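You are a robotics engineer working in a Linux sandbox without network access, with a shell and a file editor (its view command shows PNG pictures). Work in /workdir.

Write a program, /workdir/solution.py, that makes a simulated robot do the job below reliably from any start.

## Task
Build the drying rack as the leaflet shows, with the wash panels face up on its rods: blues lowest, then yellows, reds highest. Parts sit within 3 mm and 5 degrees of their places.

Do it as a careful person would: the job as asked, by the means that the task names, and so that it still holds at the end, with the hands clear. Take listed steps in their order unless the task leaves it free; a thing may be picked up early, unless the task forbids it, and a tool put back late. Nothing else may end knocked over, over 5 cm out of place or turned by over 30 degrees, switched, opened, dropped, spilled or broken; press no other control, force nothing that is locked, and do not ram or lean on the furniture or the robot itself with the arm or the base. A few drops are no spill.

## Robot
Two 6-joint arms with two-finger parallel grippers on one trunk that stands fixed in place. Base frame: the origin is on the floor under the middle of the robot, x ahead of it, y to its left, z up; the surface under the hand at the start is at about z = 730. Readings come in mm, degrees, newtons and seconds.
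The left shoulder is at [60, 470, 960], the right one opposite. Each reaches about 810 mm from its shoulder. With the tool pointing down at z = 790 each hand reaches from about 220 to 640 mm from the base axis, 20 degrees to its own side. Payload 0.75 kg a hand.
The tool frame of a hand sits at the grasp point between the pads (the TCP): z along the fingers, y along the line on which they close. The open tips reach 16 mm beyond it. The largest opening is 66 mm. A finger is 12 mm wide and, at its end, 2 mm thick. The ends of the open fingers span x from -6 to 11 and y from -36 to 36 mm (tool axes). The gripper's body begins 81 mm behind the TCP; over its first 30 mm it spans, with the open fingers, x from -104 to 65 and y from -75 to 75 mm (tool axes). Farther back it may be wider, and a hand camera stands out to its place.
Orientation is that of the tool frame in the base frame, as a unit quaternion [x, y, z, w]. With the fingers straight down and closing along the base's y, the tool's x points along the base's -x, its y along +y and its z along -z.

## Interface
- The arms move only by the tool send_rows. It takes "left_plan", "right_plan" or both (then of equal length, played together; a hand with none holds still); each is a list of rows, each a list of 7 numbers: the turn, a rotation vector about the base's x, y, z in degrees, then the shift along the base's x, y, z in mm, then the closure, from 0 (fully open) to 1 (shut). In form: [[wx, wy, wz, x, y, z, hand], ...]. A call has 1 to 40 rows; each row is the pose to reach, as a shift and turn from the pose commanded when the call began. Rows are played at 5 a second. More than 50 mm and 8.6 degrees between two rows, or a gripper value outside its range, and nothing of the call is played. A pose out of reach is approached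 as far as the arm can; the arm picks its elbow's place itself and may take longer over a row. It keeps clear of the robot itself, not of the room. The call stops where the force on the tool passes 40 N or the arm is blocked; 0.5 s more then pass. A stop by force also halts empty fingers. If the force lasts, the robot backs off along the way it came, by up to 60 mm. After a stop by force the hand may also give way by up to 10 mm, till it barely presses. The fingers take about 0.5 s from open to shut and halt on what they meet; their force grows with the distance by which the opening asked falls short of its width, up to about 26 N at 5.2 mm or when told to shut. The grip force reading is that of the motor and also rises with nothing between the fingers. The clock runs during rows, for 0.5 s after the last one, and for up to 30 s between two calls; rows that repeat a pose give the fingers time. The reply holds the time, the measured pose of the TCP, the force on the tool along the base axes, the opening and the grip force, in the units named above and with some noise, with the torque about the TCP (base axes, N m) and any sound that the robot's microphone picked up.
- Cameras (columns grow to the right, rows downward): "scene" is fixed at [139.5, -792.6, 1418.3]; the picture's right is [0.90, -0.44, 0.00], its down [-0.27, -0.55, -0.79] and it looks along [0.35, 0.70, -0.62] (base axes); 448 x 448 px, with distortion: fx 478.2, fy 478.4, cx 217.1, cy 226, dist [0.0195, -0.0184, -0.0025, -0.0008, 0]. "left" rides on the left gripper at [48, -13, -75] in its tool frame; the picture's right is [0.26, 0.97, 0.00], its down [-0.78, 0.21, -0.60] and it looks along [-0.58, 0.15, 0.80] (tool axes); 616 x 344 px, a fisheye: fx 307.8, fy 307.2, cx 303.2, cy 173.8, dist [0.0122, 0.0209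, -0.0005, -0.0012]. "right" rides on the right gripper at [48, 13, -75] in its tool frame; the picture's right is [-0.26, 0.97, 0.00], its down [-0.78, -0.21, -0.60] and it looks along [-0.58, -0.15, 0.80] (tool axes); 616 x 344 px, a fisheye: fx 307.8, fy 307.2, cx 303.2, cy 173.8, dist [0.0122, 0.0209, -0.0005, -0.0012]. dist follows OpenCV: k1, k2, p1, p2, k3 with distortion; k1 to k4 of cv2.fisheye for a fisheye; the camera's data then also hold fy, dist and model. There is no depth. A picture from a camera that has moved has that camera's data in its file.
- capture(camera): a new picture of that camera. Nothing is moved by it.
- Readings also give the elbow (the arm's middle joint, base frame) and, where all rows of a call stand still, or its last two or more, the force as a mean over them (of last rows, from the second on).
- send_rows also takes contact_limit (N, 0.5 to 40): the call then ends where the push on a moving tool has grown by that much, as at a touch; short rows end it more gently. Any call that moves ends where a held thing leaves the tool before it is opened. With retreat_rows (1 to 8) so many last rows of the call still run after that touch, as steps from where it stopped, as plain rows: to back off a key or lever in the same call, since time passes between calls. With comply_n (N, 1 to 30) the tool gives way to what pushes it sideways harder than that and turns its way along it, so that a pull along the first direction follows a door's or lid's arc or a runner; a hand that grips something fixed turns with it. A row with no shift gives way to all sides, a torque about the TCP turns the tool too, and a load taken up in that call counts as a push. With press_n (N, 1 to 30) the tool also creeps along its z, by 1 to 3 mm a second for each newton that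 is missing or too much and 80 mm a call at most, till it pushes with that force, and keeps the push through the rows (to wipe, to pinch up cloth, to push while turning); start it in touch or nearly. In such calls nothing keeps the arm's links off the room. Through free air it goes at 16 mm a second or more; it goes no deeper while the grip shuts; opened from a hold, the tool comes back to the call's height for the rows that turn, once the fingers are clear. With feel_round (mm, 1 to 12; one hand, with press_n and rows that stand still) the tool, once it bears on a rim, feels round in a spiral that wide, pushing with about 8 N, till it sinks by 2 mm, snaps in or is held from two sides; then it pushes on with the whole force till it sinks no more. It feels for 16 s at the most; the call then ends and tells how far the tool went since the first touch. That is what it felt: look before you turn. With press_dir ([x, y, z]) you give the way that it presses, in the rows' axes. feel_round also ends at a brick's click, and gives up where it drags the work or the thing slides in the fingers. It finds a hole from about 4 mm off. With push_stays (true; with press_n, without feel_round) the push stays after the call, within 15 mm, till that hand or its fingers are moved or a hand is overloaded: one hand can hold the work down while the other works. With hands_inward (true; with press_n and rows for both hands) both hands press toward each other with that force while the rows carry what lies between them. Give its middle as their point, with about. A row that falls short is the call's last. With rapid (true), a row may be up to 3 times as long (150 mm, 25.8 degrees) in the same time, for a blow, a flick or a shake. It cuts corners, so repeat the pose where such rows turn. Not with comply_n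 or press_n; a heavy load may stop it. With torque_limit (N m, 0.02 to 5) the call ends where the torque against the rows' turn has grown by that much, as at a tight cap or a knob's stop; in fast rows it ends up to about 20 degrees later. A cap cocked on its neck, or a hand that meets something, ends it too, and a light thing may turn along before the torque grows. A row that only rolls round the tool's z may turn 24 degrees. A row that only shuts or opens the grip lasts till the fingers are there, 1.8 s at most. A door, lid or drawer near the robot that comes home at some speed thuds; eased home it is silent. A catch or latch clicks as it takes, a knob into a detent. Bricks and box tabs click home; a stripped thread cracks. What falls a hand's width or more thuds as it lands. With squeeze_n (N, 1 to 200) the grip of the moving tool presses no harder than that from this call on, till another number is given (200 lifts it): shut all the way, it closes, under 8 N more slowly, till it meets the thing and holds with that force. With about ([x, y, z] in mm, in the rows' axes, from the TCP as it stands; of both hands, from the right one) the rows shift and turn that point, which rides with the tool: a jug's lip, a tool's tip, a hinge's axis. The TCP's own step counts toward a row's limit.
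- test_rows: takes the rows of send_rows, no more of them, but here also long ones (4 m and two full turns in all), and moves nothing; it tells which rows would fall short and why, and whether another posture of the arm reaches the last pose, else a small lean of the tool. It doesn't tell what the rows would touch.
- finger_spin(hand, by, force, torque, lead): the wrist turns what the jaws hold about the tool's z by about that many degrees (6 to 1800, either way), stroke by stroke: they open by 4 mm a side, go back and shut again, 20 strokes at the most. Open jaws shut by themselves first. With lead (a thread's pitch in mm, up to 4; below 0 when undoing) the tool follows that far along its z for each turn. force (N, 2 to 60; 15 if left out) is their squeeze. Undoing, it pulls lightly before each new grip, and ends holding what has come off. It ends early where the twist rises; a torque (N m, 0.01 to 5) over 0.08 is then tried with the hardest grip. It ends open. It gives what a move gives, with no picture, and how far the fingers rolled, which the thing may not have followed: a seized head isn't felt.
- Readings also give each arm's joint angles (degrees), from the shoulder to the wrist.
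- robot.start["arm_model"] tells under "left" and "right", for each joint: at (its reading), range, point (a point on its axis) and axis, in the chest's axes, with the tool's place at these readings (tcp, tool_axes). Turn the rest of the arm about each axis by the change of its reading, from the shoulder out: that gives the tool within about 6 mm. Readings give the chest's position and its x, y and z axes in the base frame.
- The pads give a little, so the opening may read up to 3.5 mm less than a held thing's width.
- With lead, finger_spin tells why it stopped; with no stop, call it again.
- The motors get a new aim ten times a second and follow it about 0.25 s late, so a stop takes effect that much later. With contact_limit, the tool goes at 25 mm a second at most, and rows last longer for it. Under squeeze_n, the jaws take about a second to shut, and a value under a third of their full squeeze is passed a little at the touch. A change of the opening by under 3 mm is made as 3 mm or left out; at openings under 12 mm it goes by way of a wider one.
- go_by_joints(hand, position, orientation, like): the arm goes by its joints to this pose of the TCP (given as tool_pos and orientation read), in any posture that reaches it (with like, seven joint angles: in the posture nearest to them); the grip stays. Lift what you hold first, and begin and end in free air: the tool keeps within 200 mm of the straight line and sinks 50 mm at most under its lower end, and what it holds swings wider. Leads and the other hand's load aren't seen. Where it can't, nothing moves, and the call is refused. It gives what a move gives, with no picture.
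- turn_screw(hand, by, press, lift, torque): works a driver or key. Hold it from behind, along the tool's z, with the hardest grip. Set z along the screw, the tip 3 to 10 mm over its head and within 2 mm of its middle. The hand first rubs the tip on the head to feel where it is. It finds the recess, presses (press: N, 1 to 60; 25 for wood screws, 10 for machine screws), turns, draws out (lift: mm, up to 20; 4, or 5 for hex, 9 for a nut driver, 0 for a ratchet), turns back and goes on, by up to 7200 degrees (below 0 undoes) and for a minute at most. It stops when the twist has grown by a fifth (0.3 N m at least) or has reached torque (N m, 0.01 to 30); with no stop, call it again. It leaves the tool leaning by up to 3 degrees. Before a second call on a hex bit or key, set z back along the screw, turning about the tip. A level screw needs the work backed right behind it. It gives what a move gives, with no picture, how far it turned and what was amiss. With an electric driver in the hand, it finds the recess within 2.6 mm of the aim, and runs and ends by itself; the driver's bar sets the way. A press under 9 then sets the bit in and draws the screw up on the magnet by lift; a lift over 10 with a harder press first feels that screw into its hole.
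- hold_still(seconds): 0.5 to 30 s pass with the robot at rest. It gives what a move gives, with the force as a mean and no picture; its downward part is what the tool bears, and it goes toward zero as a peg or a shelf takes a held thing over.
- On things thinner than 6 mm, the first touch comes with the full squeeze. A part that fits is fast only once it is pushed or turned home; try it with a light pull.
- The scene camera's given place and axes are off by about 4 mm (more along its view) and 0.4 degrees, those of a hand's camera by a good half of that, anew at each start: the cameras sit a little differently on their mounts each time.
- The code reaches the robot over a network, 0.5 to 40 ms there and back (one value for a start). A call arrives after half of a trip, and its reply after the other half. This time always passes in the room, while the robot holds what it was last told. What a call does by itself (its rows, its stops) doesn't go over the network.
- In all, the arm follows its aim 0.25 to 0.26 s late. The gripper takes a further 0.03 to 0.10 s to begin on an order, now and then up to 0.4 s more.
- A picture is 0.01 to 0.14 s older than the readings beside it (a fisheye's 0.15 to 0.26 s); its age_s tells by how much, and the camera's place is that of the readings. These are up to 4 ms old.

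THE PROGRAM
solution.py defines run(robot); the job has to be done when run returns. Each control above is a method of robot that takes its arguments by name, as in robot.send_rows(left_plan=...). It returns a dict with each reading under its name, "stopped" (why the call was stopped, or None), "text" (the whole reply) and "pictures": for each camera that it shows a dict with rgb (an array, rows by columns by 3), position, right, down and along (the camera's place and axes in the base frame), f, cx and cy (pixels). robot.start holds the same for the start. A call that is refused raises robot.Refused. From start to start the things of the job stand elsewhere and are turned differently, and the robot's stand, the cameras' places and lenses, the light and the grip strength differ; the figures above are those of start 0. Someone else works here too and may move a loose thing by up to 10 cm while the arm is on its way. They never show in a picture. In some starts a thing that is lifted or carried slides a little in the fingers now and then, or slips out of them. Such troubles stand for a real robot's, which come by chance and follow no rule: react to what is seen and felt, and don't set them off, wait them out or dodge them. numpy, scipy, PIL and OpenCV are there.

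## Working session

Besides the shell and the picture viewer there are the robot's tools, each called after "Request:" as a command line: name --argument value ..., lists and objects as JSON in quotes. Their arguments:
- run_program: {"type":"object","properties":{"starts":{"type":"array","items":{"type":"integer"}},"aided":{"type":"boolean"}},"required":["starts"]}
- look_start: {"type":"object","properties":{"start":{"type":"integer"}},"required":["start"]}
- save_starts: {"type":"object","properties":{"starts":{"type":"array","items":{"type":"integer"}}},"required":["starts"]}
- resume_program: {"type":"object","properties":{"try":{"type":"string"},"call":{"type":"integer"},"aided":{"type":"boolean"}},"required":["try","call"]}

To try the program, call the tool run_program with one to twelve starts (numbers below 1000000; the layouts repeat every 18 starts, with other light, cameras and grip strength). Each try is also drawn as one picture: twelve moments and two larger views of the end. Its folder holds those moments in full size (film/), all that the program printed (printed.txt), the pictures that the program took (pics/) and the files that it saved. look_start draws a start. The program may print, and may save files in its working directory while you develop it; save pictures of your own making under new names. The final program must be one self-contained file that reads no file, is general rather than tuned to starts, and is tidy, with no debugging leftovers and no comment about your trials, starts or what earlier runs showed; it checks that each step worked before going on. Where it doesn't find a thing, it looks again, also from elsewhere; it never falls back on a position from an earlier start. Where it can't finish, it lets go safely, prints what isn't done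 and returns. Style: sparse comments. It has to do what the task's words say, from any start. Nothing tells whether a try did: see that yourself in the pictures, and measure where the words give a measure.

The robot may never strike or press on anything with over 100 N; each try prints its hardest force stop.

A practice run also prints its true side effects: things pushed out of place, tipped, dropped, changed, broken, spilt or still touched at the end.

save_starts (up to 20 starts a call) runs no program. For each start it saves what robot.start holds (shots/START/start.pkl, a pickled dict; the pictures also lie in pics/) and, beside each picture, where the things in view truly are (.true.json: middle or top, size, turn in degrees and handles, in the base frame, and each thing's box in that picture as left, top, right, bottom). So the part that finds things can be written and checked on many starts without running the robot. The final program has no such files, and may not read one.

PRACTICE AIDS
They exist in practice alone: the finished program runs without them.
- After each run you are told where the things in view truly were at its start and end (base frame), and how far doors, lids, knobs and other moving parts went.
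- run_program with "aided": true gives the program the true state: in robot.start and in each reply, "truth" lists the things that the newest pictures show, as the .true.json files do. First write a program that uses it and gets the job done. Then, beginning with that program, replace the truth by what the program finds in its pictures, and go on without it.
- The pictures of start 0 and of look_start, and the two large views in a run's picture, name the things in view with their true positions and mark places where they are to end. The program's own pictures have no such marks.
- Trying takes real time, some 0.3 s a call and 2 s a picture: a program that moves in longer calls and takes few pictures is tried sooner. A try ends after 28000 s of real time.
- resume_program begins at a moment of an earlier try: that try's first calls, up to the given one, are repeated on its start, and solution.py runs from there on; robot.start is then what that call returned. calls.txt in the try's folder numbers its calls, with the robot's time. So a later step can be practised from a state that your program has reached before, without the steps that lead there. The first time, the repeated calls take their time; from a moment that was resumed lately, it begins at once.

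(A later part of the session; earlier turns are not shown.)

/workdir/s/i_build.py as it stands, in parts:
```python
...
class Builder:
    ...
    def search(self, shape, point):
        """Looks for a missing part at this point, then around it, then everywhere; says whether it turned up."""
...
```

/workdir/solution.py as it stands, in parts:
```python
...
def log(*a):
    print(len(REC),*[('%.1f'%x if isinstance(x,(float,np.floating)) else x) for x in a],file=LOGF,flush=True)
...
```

Request:
run_program --starts '[21,28,25,20,30,23]'

```text
start 21: the program ran to its end; ended at 2700 s after 1113 calls; force stops 0; side effects: none; picture: runs/019_start21/film.png
truly, at the start (base frame, mm): notched side middle [625.0, 120.0, 765.0], turned -90.0 degrees; rack rod middle [400.0, 240.0, 754.0], turned -90.0 degrees; ultramarine wash panel middle [464.0, -330.0, 753.0], turned -90.0 degrees; notched side middle [625.0, 168.0, 765.0], turned -90.0 degrees; rack rod middle [440.0, 240.0, 754.0], turned -90.0 degrees; phthalo blue wash panel middle [616.0, -245.0, 753.0], turned -90.0 degrees; notched side middle [625.0, 216.0, 765.0], turned -90.0 degrees; rack rod middle [480.0, 240.0, 754.0], turned -90.0 degrees; gamboge wash panel middle [464.0, -415.0, 753.0], turned -90.0 degrees; notched side middle [625.0, 264.0, 765.0], turned -90.0 degrees; rack rod middle [520.0, 240.0, 754.0], turned -90.0 degrees; lemon yellow wash panel middle [616.0, -330.0, 753.0], turned -90.0 degrees; notched side middle [625.0, 312.0, 765.0], turned -90.0 degrees; rack rod middle [400.0, -45.0, 754.0], turned -90.0 degrees; scarlet wash panel middle [616.0, -415.0, 753.0], turned -90.0 degrees; notched side middle [625.0, 360.0, 765.0], turned -90.0 degrees
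truly, at the end (base frame, mm): notched side middle [602.0, 45.0, 783.0], turned -90.0 degrees; rack rod middle [572.0, -45.0, 862.0], turned -91.0 degrees; ultramarine wash panel middle [603.0, -11.0, 797.0], turned -91.0 degrees; notched side middle [600.0, -135.0, 783.0], turned 90.0 degrees; rack rod middle [628.0, -46.0, 862.0], turned 89.0 degrees; phthalo blue wash panel middle [601.0, -81.0, 797.0], turned -91.0 degrees; notched side middle [602.0, 45.0, 819.0], turned -90.0 degrees; rack rod middle [573.0, -46.0, 826.0], turned -91.0 degrees; gamboge wash panel middle [602.0, -10.0, 833.0], turned -90.0 degrees; notched side middle [601.0, 45.0, 855.0], turned -90.0 degrees; rack rod middle [629.0, -46.0, 826.0], turned -91.0 degrees; lemon yellow wash panel middle [601.0, -82.0, 833.0], turned -91.0 degrees; notched side middle [599.0, -135.0, 855.0], turned 90.0 degrees; rack rod middle [573.0, -45.0, 790.0], turned -91.0 degrees; scarlet wash panel middle [601.0, -11.0, 869.0], turned -90.0 degrees; notched side middle [600.0, -135.0, 819.0], turned 90.0 degrees

start 28: the program ran to its end; ended at 1979 s after 852 calls; force stops 0; side effects: none; picture: runs/019_start28/film.png
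truly, at the start (base frame, mm): notched side middle [475.0, 270.0, 765.0], turned -90.0 degrees; rack rod middle [250.0, 390.0, 754.0], turned -90.0 degrees; ultramarine wash panel middle [314.0, -180.0, 753.0], turned -90.0 degrees; notched side middle [475.0, 318.0, 765.0], turned -90.0 degrees; rack rod middle [290.0, 390.0, 754.0], turned -90.0 degrees; phthalo blue wash panel middle [466.0, -95.0, 753.0], turned -90.0 degrees; notched side middle [475.0, 366.0, 765.0], turned -90.0 degrees; rack rod middle [330.0, 390.0, 754.0], turned -90.0 degrees; gamboge wash panel middle [314.0, -265.0, 753.0], turned -90.0 degrees; notched side middle [475.0, 414.0, 765.0], turned -90.0 degrees; rack rod middle [370.0, 390.0, 754.0], turned -90.0 degrees; lemon yellow wash panel middle [466.0, -180.0, 753.0], turned -90.0 degrees; notched side middle [475.0, 462.0, 765.0], turned -90.0 degrees; rack rod middle [250.0, 105.0, 754.0], turned -90.0 degrees; scarlet wash panel middle [466.0, -265.0, 753.0], turned -90.0 degrees; notched side middle [475.0, 583.0, 738.0], turned -139.0 degrees
truly, at the end (base frame, mm): notched side middle [456.0, 195.0, 855.0], turned -89.0 degrees; rack rod middle [428.0, 105.0, 862.0], turned -90.0 degrees; ultramarine wash panel middle [456.0, 141.0, 797.0], turned -89.0 degrees; notched side middle [456.0, 15.0, 819.0], turned -89.0 degrees; rack rod middle [428.0, 104.0, 826.0], turned -90.0 degrees; phthalo blue wash panel middle [454.0, 69.0, 797.0], turned -90.0 degrees; notched side middle [456.0, 195.0, 819.0], turned -90.0 degrees; rack rod middle [427.0, 104.0, 790.0], turned -90.0 degrees; gamboge wash panel middle [456.0, 140.0, 833.0], turned -90.0 degrees; notched side middle [456.0, 195.0, 783.0], turned -90.0 degrees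; rack rod middle [485.0, 103.0, 826.0], turned -90.0 degrees; lemon yellow wash panel middle [456.0, 68.0, 833.0], turned -90.0 degrees; notched side middle [456.0, 15.0, 783.0], turned -90.0 degrees; rack rod middle [483.0, 104.0, 862.0], turned -90.0 degrees; scarlet wash panel middle [456.0, 139.0, 869.0], turned -90.0 degrees; notched side middle [456.0, 15.0, 855.0], turned -89.0 degrees

start 25: the program ran to its end; ended at 1723 s after 729 calls; force stops 0; side effects: none; picture: runs/019_start25/film.png
truly, at the start (base frame, mm): notched side middle [475.0, 220.0, 765.0], turned -90.0 degrees; rack rod middle [250.0, 340.0, 754.0], turned -90.0 degrees; ultramarine wash panel middle [314.0, -230.0, 753.0], turned -90.0 degrees; notched side middle [475.0, 268.0, 765.0], turned -90.0 degrees; rack rod middle [290.0, 340.0, 754.0], turned -90.0 degrees; phthalo blue wash panel middle [466.0, -145.0, 753.0], turned -90.0 degrees; notched side middle [475.0, 316.0, 765.0], turned -90.0 degrees; rack rod middle [330.0, 340.0, 754.0], turned -90.0 degrees; gamboge wash panel middle [314.0, -315.0, 753.0], turned -90.0 degrees; notched side middle [530.0, 368.0, 765.0], turned -97.0 degrees; rack rod middle [370.0, 340.0, 754.0], turned -90.0 degrees; lemon yellow wash panel middle [466.0, -230.0, 753.0], turned -90.0 degrees; notched side middle [475.0, 412.0, 765.0], turned -90.0 degrees; rack rod middle [250.0, 55.0, 754.0], turned -90.0 degrees; scarlet wash panel middle [466.0, -315.0, 753.0], turned -90.0 degrees; notched side middle [475.0, 460.0, 765.0], turned -90.0 degrees
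truly, at the end (base frame, mm): notched side middle [456.0, -36.0, 855.0], turned -90.0 degrees; rack rod middle [428.0, 51.0, 862.0], turned -90.0 degrees; ultramarine wash panel middle [455.0, 90.0, 797.0], turned -90.0 degrees; notched side middle [456.0, 145.0, 819.0], turned -90.0 degrees; rack rod middle [429.0, 53.0, 826.0], turned -90.0 degrees; phthalo blue wash panel middle [456.0, 18.0, 797.0], turned -90.0 degrees; notched side middle [456.0, -35.0, 783.0], turned 90.0 degrees; rack rod middle [428.0, 53.0, 790.0], turned -90.0 degrees; gamboge wash panel middle [455.0, 89.0, 833.0], turned -90.0 degrees; notched side middle [456.0, -35.0, 819.0], turned 89.0 degrees; rack rod middle [483.0, 55.0, 826.0], turned -90.0 degrees; lemon yellow wash panel middle [456.0, 17.0, 833.0], turned -90.0 degrees; notched side middle [456.0, 144.0, 855.0], turned -90.0 degrees; rack rod middle [484.0, 55.0, 862.0], turned -90.0 degrees; scarlet wash panel middle [455.0, 88.0, 869.0], turned -90.0 degrees; notched side middle [456.0, 145.0, 783.0], turned -90.0 degrees

start 20: the program ran to its end; ended at 1830 s after 768 calls; force stops 0; side effects: none; picture: runs/019_start20/film.png
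truly, at the start (base frame, mm): notched side middle [570.0, 208.0, 765.0], turned -105.0 degrees; rack rod middle [350.0, 340.0, 754.0], turned -90.0 degrees; ultramarine wash panel middle [414.0, -230.0, 753.0], turned -90.0 degrees; notched side middle [575.0, 268.0, 765.0], turned -90.0 degrees; rack rod middle [390.0, 340.0, 754.0], turned -90.0 degrees; phthalo blue wash panel middle [566.0, -145.0, 753.0], turned -90.0 degrees; notched side middle [575.0, 316.0, 765.0], turned -90.0 degrees; rack rod middle [430.0, 340.0, 754.0], turned -90.0 degrees; gamboge wash panel middle [414.0, -315.0, 753.0], turned -90.0 degrees; notched side middle [575.0, 364.0, 765.0], turned -90.0 degrees; rack rod middle [470.0, 340.0, 754.0], turned -90.0 degrees; lemon yellow wash panel middle [566.0, -230.0, 753.0], turned -90.0 degrees; notched side middle [608.0, 472.0, 765.0], turned -69.0 degrees; rack rod middle [350.0, 55.0, 754.0], turned -90.0 degrees; scarlet wash panel middle [566.0, -315.0, 753.0], turned -90.0 degrees; notched side middle [431.0, 511.0, 738.0], turned -178.0 degrees
truly, at the end (base frame, mm): notched side middle [556.0, 145.0, 783.0], turned -90.0 degrees; rack rod middle [584.0, 56.0, 862.0], turned 90.0 degrees; ultramarine wash panel middle [554.0, 91.0, 797.0], turned -90.0 degrees; notched side middle [556.0, 145.0, 855.0], turned -89.0 degrees; rack rod middle [528.0, 54.0, 862.0], turned -90.0 degrees; phthalo blue wash panel middle [556.0, 19.0, 797.0], turned -90.0 degrees; notched side middle [555.0, -35.0, 819.0], turned 90.0 degrees; rack rod middle [527.0, 54.0, 826.0], turned -90.0 degrees; gamboge wash panel middle [555.0, 90.0, 833.0], turned -90.0 degrees; notched side middle [555.0, 145.0, 819.0], turned -90.0 degrees; rack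 rod middle [583.0, 55.0, 826.0], turned -90.0 degrees; lemon yellow wash panel middle [555.0, 18.0, 833.0], turned -90.0 degrees; notched side middle [555.0, -35.0, 783.0], turned 90.0 degrees; rack rod middle [583.0, 54.0, 790.0], turned -90.0 degrees; scarlet wash panel middle [555.0, 90.0, 869.0], turned -90.0 degrees; notched side middle [556.0, -35.0, 855.0], turned -90.0 degrees

start 30: the program ran to its end; ended at 2519 s after 1053 calls; force stops 0; side effects: none; picture: runs/019_start30/film.png
truly, at the start (base frame, mm): notched side middle [575.0, 170.0, 765.0], turned -90.0 degrees; rack rod middle [350.0, 290.0, 754.0], turned -90.0 degrees; ultramarine wash panel middle [414.0, -280.0, 753.0], turned -90.0 degrees; notched side middle [610.0, 215.0, 765.0], turned 78.0 degrees; rack rod middle [390.0, 290.0, 754.0], turned -90.0 degrees; phthalo blue wash panel middle [566.0, -195.0, 753.0], turned -90.0 degrees; notched side middle [575.0, 266.0, 765.0], turned -90.0 degrees; rack rod middle [430.0, 290.0, 754.0], turned -90.0 degrees; gamboge wash panel middle [414.0, -365.0, 753.0], turned -90.0 degrees; notched side middle [425.0, 426.0, 765.0], turned 98.0 degrees; rack rod middle [470.0, 290.0, 754.0], turned -90.0 degrees; lemon yellow wash panel middle [566.0, -280.0, 753.0], turned -90.0 degrees; notched side middle [575.0, 362.0, 765.0], turned -90.0 degrees; rack rod middle [350.0, 5.0, 754.0], turned -90.0 degrees; scarlet wash panel middle [566.0, -365.0, 753.0], turned -90.0 degrees; notched side middle [576.0, 431.0, 765.0], turned 124.0 degrees
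truly, at the end (base frame, mm): notched side middle [552.0, 94.0, 783.0], turned -90.0 degrees; rack rod middle [580.0, 4.0, 826.0], turned 89.0 degrees; ultramarine wash panel middle [554.0, 39.0, 797.0], turned -90.0 degrees; notched side middle [553.0, 93.0, 855.0], turned 90.0 degrees; rack rod middle [580.0, 4.0, 862.0], turned 89.0 degrees; phthalo blue wash panel middle [552.0, -32.0, 797.0], turned -90.0 degrees; notched side middle [551.0, -85.0, 855.0], turned 89.0 degrees; rack rod middle [525.0, 4.0, 862.0], turned -91.0 degrees; gamboge wash panel middle [553.0, 40.0, 833.0], turned -90.0 degrees; notched side middle [551.0, -86.0, 819.0], turned -90.0 degrees; rack rod middle [524.0, 5.0, 826.0], turned -91.0 degrees; lemon yellow wash panel middle [551.0, -32.0, 833.0], turned -91.0 degrees; notched side middle [553.0, 94.0, 819.0], turned -90.0 degrees; rack rod middle [579.0, 5.0, 790.0], turned -91.0 degrees; scarlet wash panel middle [552.0, 39.0, 869.0], turned -90.0 degrees; notched side middle [550.0, -86.0, 783.0], turned -90.0 degrees

start 23: the program ran to its end; ended at 2034 s after 839 calls; force stops 0; side effects: none; picture: runs/019_start23/film.png
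truly, at the start (base frame, mm): notched side middle [525.0, 120.0, 765.0], turned -90.0 degrees; rack rod middle [299.0, 240.0, 754.0], turned -90.0 degrees; ultramarine wash panel middle [364.0, -330.0, 753.0], turned -90.0 degrees; notched side middle [525.0, 168.0, 765.0], turned -90.0 degrees; rack rod middle [339.0, 240.0, 754.0], turned -90.0 degrees; phthalo blue wash panel middle [516.0, -245.0, 753.0], turned -90.0 degrees; notched side middle [525.0, 216.0, 765.0], turned -90.0 degrees; rack rod middle [379.0, 240.0, 754.0], turned -90.0 degrees; gamboge wash panel middle [364.0, -415.0, 753.0], turned -90.0 degrees; notched side middle [525.0, 264.0, 765.0], turned -90.0 degrees; rack rod middle [419.0, 240.0, 754.0], turned -90.0 degrees; lemon yellow wash panel middle [516.0, -330.0, 753.0], turned -90.0 degrees; notched side middle [525.0, 312.0, 765.0], turned -90.0 degrees; rack rod middle [300.0, -45.0, 754.0], turned -90.0 degrees; scarlet wash panel middle [516.0, -415.0, 753.0], turned -90.0 degrees; notched side middle [378.0, 384.0, 765.0], turned 99.0 degrees
truly, at the end (base frame, mm): notched side middle [503.0, -136.0, 855.0], turned 90.0 degrees; rack rod middle [475.0, -47.0, 862.0], turned -90.0 degrees; ultramarine wash panel middle [504.0, -10.0, 797.0], turned -90.0 degrees; notched side middle [504.0, 44.0, 855.0], turned -90.0 degrees; rack rod middle [531.0, -47.0, 862.0], turned 90.0 degrees; phthalo blue wash panel middle [504.0, -82.0, 797.0], turned -90.0 degrees; notched side middle [503.0, -136.0, 819.0], turned 90.0 degrees; rack rod middle [475.0, -45.0, 826.0], turned -90.0 degrees; gamboge wash panel middle [503.0, -11.0, 833.0], turned -90.0 degrees; notched side middle [504.0, -135.0, 783.0], turned 90.0 degrees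; rack rod middle [531.0, -48.0, 826.0], turned -90.0 degrees; lemon yellow wash panel middle [503.0, -81.0, 833.0], turned -90.0 degrees; notched side middle [504.0, 44.0, 819.0], turned -90.0 degrees; rack rod middle [532.0, -46.0, 790.0], turned -90.0 degrees; scarlet wash panel middle [503.0, -12.0, 869.0], turned -90.0 degrees; notched side middle [504.0, 45.0, 783.0], turned -90.0 degrees
```

```bash
cd /workdir; cp -r s s019
cat > sm.py <<'E'
# sm.py RUN [starts]: one line per start with every placement
import re,sys,glob
for d in sorted(glob.glob('runs/%s_start*'%sys.argv[1])):
    if sys.argv[2:] and d.split('start')[1] not in sys.argv[2:]: continue
    out=[];puts=0
    for l in open(d+'/log.txt'):
        if ' plan ' in l:
            m=re.search(r'the (\w)\w+ (?:\w+ )?(side|rod|panel|cap)',l);cur=(m.group(1)+m.group(2)[0].upper() if m else 'X')+('<' if ' left from' in l else '>')
            if ' inf ' in l: out.append('INF')
            puts=0;at=l.split()[0]
        if ' put ' in l: puts+=1
        if ' placed ' in l:
            v=[float(x) for x in re.search(r'\[(.*?)\]',l).group(1).split()]
            out.append(cur+('%.1f,%.1f'%tuple(v[:2]) if len(v)==6 else '*')+('x%d'%puts if puts>1 else ''))
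        if 'STOPPED' in l: out.append('DROP@' +l.split()[0] if 'held' in l else 'STOP@'+l.split()[0])
        if ' search ' in l: out.append('search@'+l.split()[0])
        if 'amiss' in l: out.append('amiss@'+l.split()[0])
        if 'Error' in l: out.append(l.strip())
    print(d[9:],*out,open(d+'/printed.txt').read()[:60])
E
python sm.py 019
```

```text
start20 lS<0.6,-0.3 DROP@81 search@84 rS<* rS>0.1,0.3 fR<-0.1,-0.4x2 nR<-0.0,-0.8 lP>* lP<-1.0,0.9 rP>1.2,0.3 lS<1.1,-0.1 rS<* rS>0.1,0.3 fR<-0.0,-0.4 nR<0.1,-0.4 lP>* lP<0.4,-0.1 rP>0.8,0.0 lS<0.5,0.5 rS<* rS>0.6,-0.1 fR<-0.0,0.2 nR<-0.1,-0.2 lP>* lP<0.9,-0.6 rP>0.4,-1.4 lC<1.1,0.7 DROP@710 search@713 DROP@733 search@736 rC>1.2,0.3 
start21 lS<1.1,-0.2 rS<* rS>0.6,0.7 fR>*x6 fR>-0.1,-0.4x2 nR>-0.0,0.4x4 lP>0.7,0.5 X>* nR>-0.0,-0.0x2 lP>1.8,-1.1 rP>0.5,0.3 lS<0.7,0.2x3 rS<* rS>-0.5,0.0 fR<* fR>-0.1,0.9 DROP@557 search@560 nR<-0.1,-0.5x2 lP>* lP>1.8,0.1 rP>0.8,0.4 lS<0.3,0.7 DROP@690 search@693 rS<* rS>0.3,0.5 DROP@751 search@754 DROP@773 search@776 fR<* fR>-0.1,-0.6x4 nR<* nR>*x6 nR>-0.1,0.5 lP>* lP>1.0,-0.2 rP>0.3,-0.2 lC<-0.2,1.4 search@1081 rC>-0.5,0.2 
start23 lS<0.8,-0.1 rS<* DROP@100 search@103 rS>0.3,0.3 fR>0.2,0.4x6 nR>0.0,0.2 lP>0.7,0.2 rP>0.8,-0.6 lS<0.8,0.7 rS<* rS>-0.1,-0.6x2 fR<-0.1,-0.7 nR<0.4,-1.9 nR>0.1,0.8 lP>* lP>0.0,-1.1 rP>-0.4,0.6 lS<0.7,0.3 DROP@555 search@558 DROP@588 search@591 rS<* rS>-0.3,-0.3x2 fR<-0.1,-0.2 nR<-0.0,-0.9 lP>-0.6,-1.7 rP>-0.4,-0.0 DROP@781 search@784 lC<0.3,0.4 rC>-0.4,-0.3 
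start25 lS<0.5,0.3 rS<0.4,0.5 fR<0.2,-1.1 nR<0.1,-1.2 lP>* lP<0.5,0.1 rP>1.5,0.4 lS<0.8,0.5 rS<* rS>0.6,0.5 fR<0.1,0.9 nR<0.0,-0.2 lP>* lP<-0.1,-0.4 rP>0.5,-0.7 lS<0.9,0.6 rS<* rS>0.6,0.3 fR<0.4,-3.4 fR<-0.1,-0.2 nR<0.1,-1.5x3 lP>* lP<0.1,-0.7 rP>0.5,-0.0 lC<1.6,0.8 rC>0.7,0.1 
start28 DROP@62 search@65 lS<0.2,0.2 rS<0.2,-0.2x2 fR<0.4,-0.1 nR<0.0,-0.5 lP>* lP<0.9,0.3 rP>2.2,0.3 rP<-0.7,0.3 lS<0.6,0.2x2 rS<0.6,0.3x2 DROP@333 search@336 fR<0.1,1.6 nR<0.2,-0.5 lP>* lP<-0.2,0.2 rP>1.7,-0.0 DROP@484 search@487 X>* fR<0.1,-1.3 DROP@550 lP<0.8,-0.4 rP>0.5,-0.3 lS<0.4,0.6 rS<* rS<1.2,0.3 fR<0.2,-0.1 nR<0.1,-0.1 lP>* lP<1.4,-0.8 DROP@774 search@777 rP<0.8,-0.9 lC<0.7,0.2 rC>0.5,0.7 
start30 lS<0.9,0.1x2 rS<* rS>0.8,0.6 fR>*x6 fR>0.0,0.4 nR>-0.0,-0.2 amiss@261 lP>* lP<0.6,-1.2 X>* nR<-0.0,-1.4 amiss@390 lP>-0.6,0.6 rP>1.2,-0.3 X>* X>* nR>0.1,0.6x2 lP>* lP<1.9,-0.9 rP>0.7,0.1 lS<0.5,0.0 rS<* rS>0.1,0.2 fR<-0.1,-0.8 nR<-0.0,-0.9 lP>* lP>2.5,0.6 lP<1.3,-1.0 rP>-0.2,-0.0 lS<1.0,-0.5x3 rS<* rS>-0.3,0.6 fR<0.0,-1.3 nR<-0.1,-1.1 lP>* lP<0.7,-0.5 amiss@981 rP>1.4,0.1 lC<1.5,-0.2 rC>0.2,0.3x2 
```

```bash
cd /workdir && wc -l s/*.py && ls
```

```text
   84 s/a_geo.py
   48 s/b_kin.py
  141 s/c_shapes.py
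  228 s/d_view.py
  106 s/e_find.py
  146 s/f_arm.py
  141 s/g_plan.py
  219 s/h_table.py
  502 s/i_build.py
 1615 total
e1.py
e2.py
e3.py
ed.py
lg.sh
mk.py
mont.py
o1.txt
o2.txt
off.py
old
oor.py
out.txt
pic.py
pics
rc.py
rp.py
runs
s
s018
s019
shots
sm.py
solution.py
src
st
start0
t1.py
t10.py
t11.py
t12.py
t13.py
t14.py
t15.py
t16.py
t17.py
t18.py
t19.py
t2.py
t20.py
t21.py
t22.py
t23.py
t24.py
t25.py
t26.py
t27.py
t28.py
t29.py
t3.py
t30.py
t4.py
t5.py
t6.py
t7.py
t8.py
t9.py
t_carve.py
t_g.py
t_h.py
t_h2.py
t_m.py
v
x2.py
x3.py
x4.py
```

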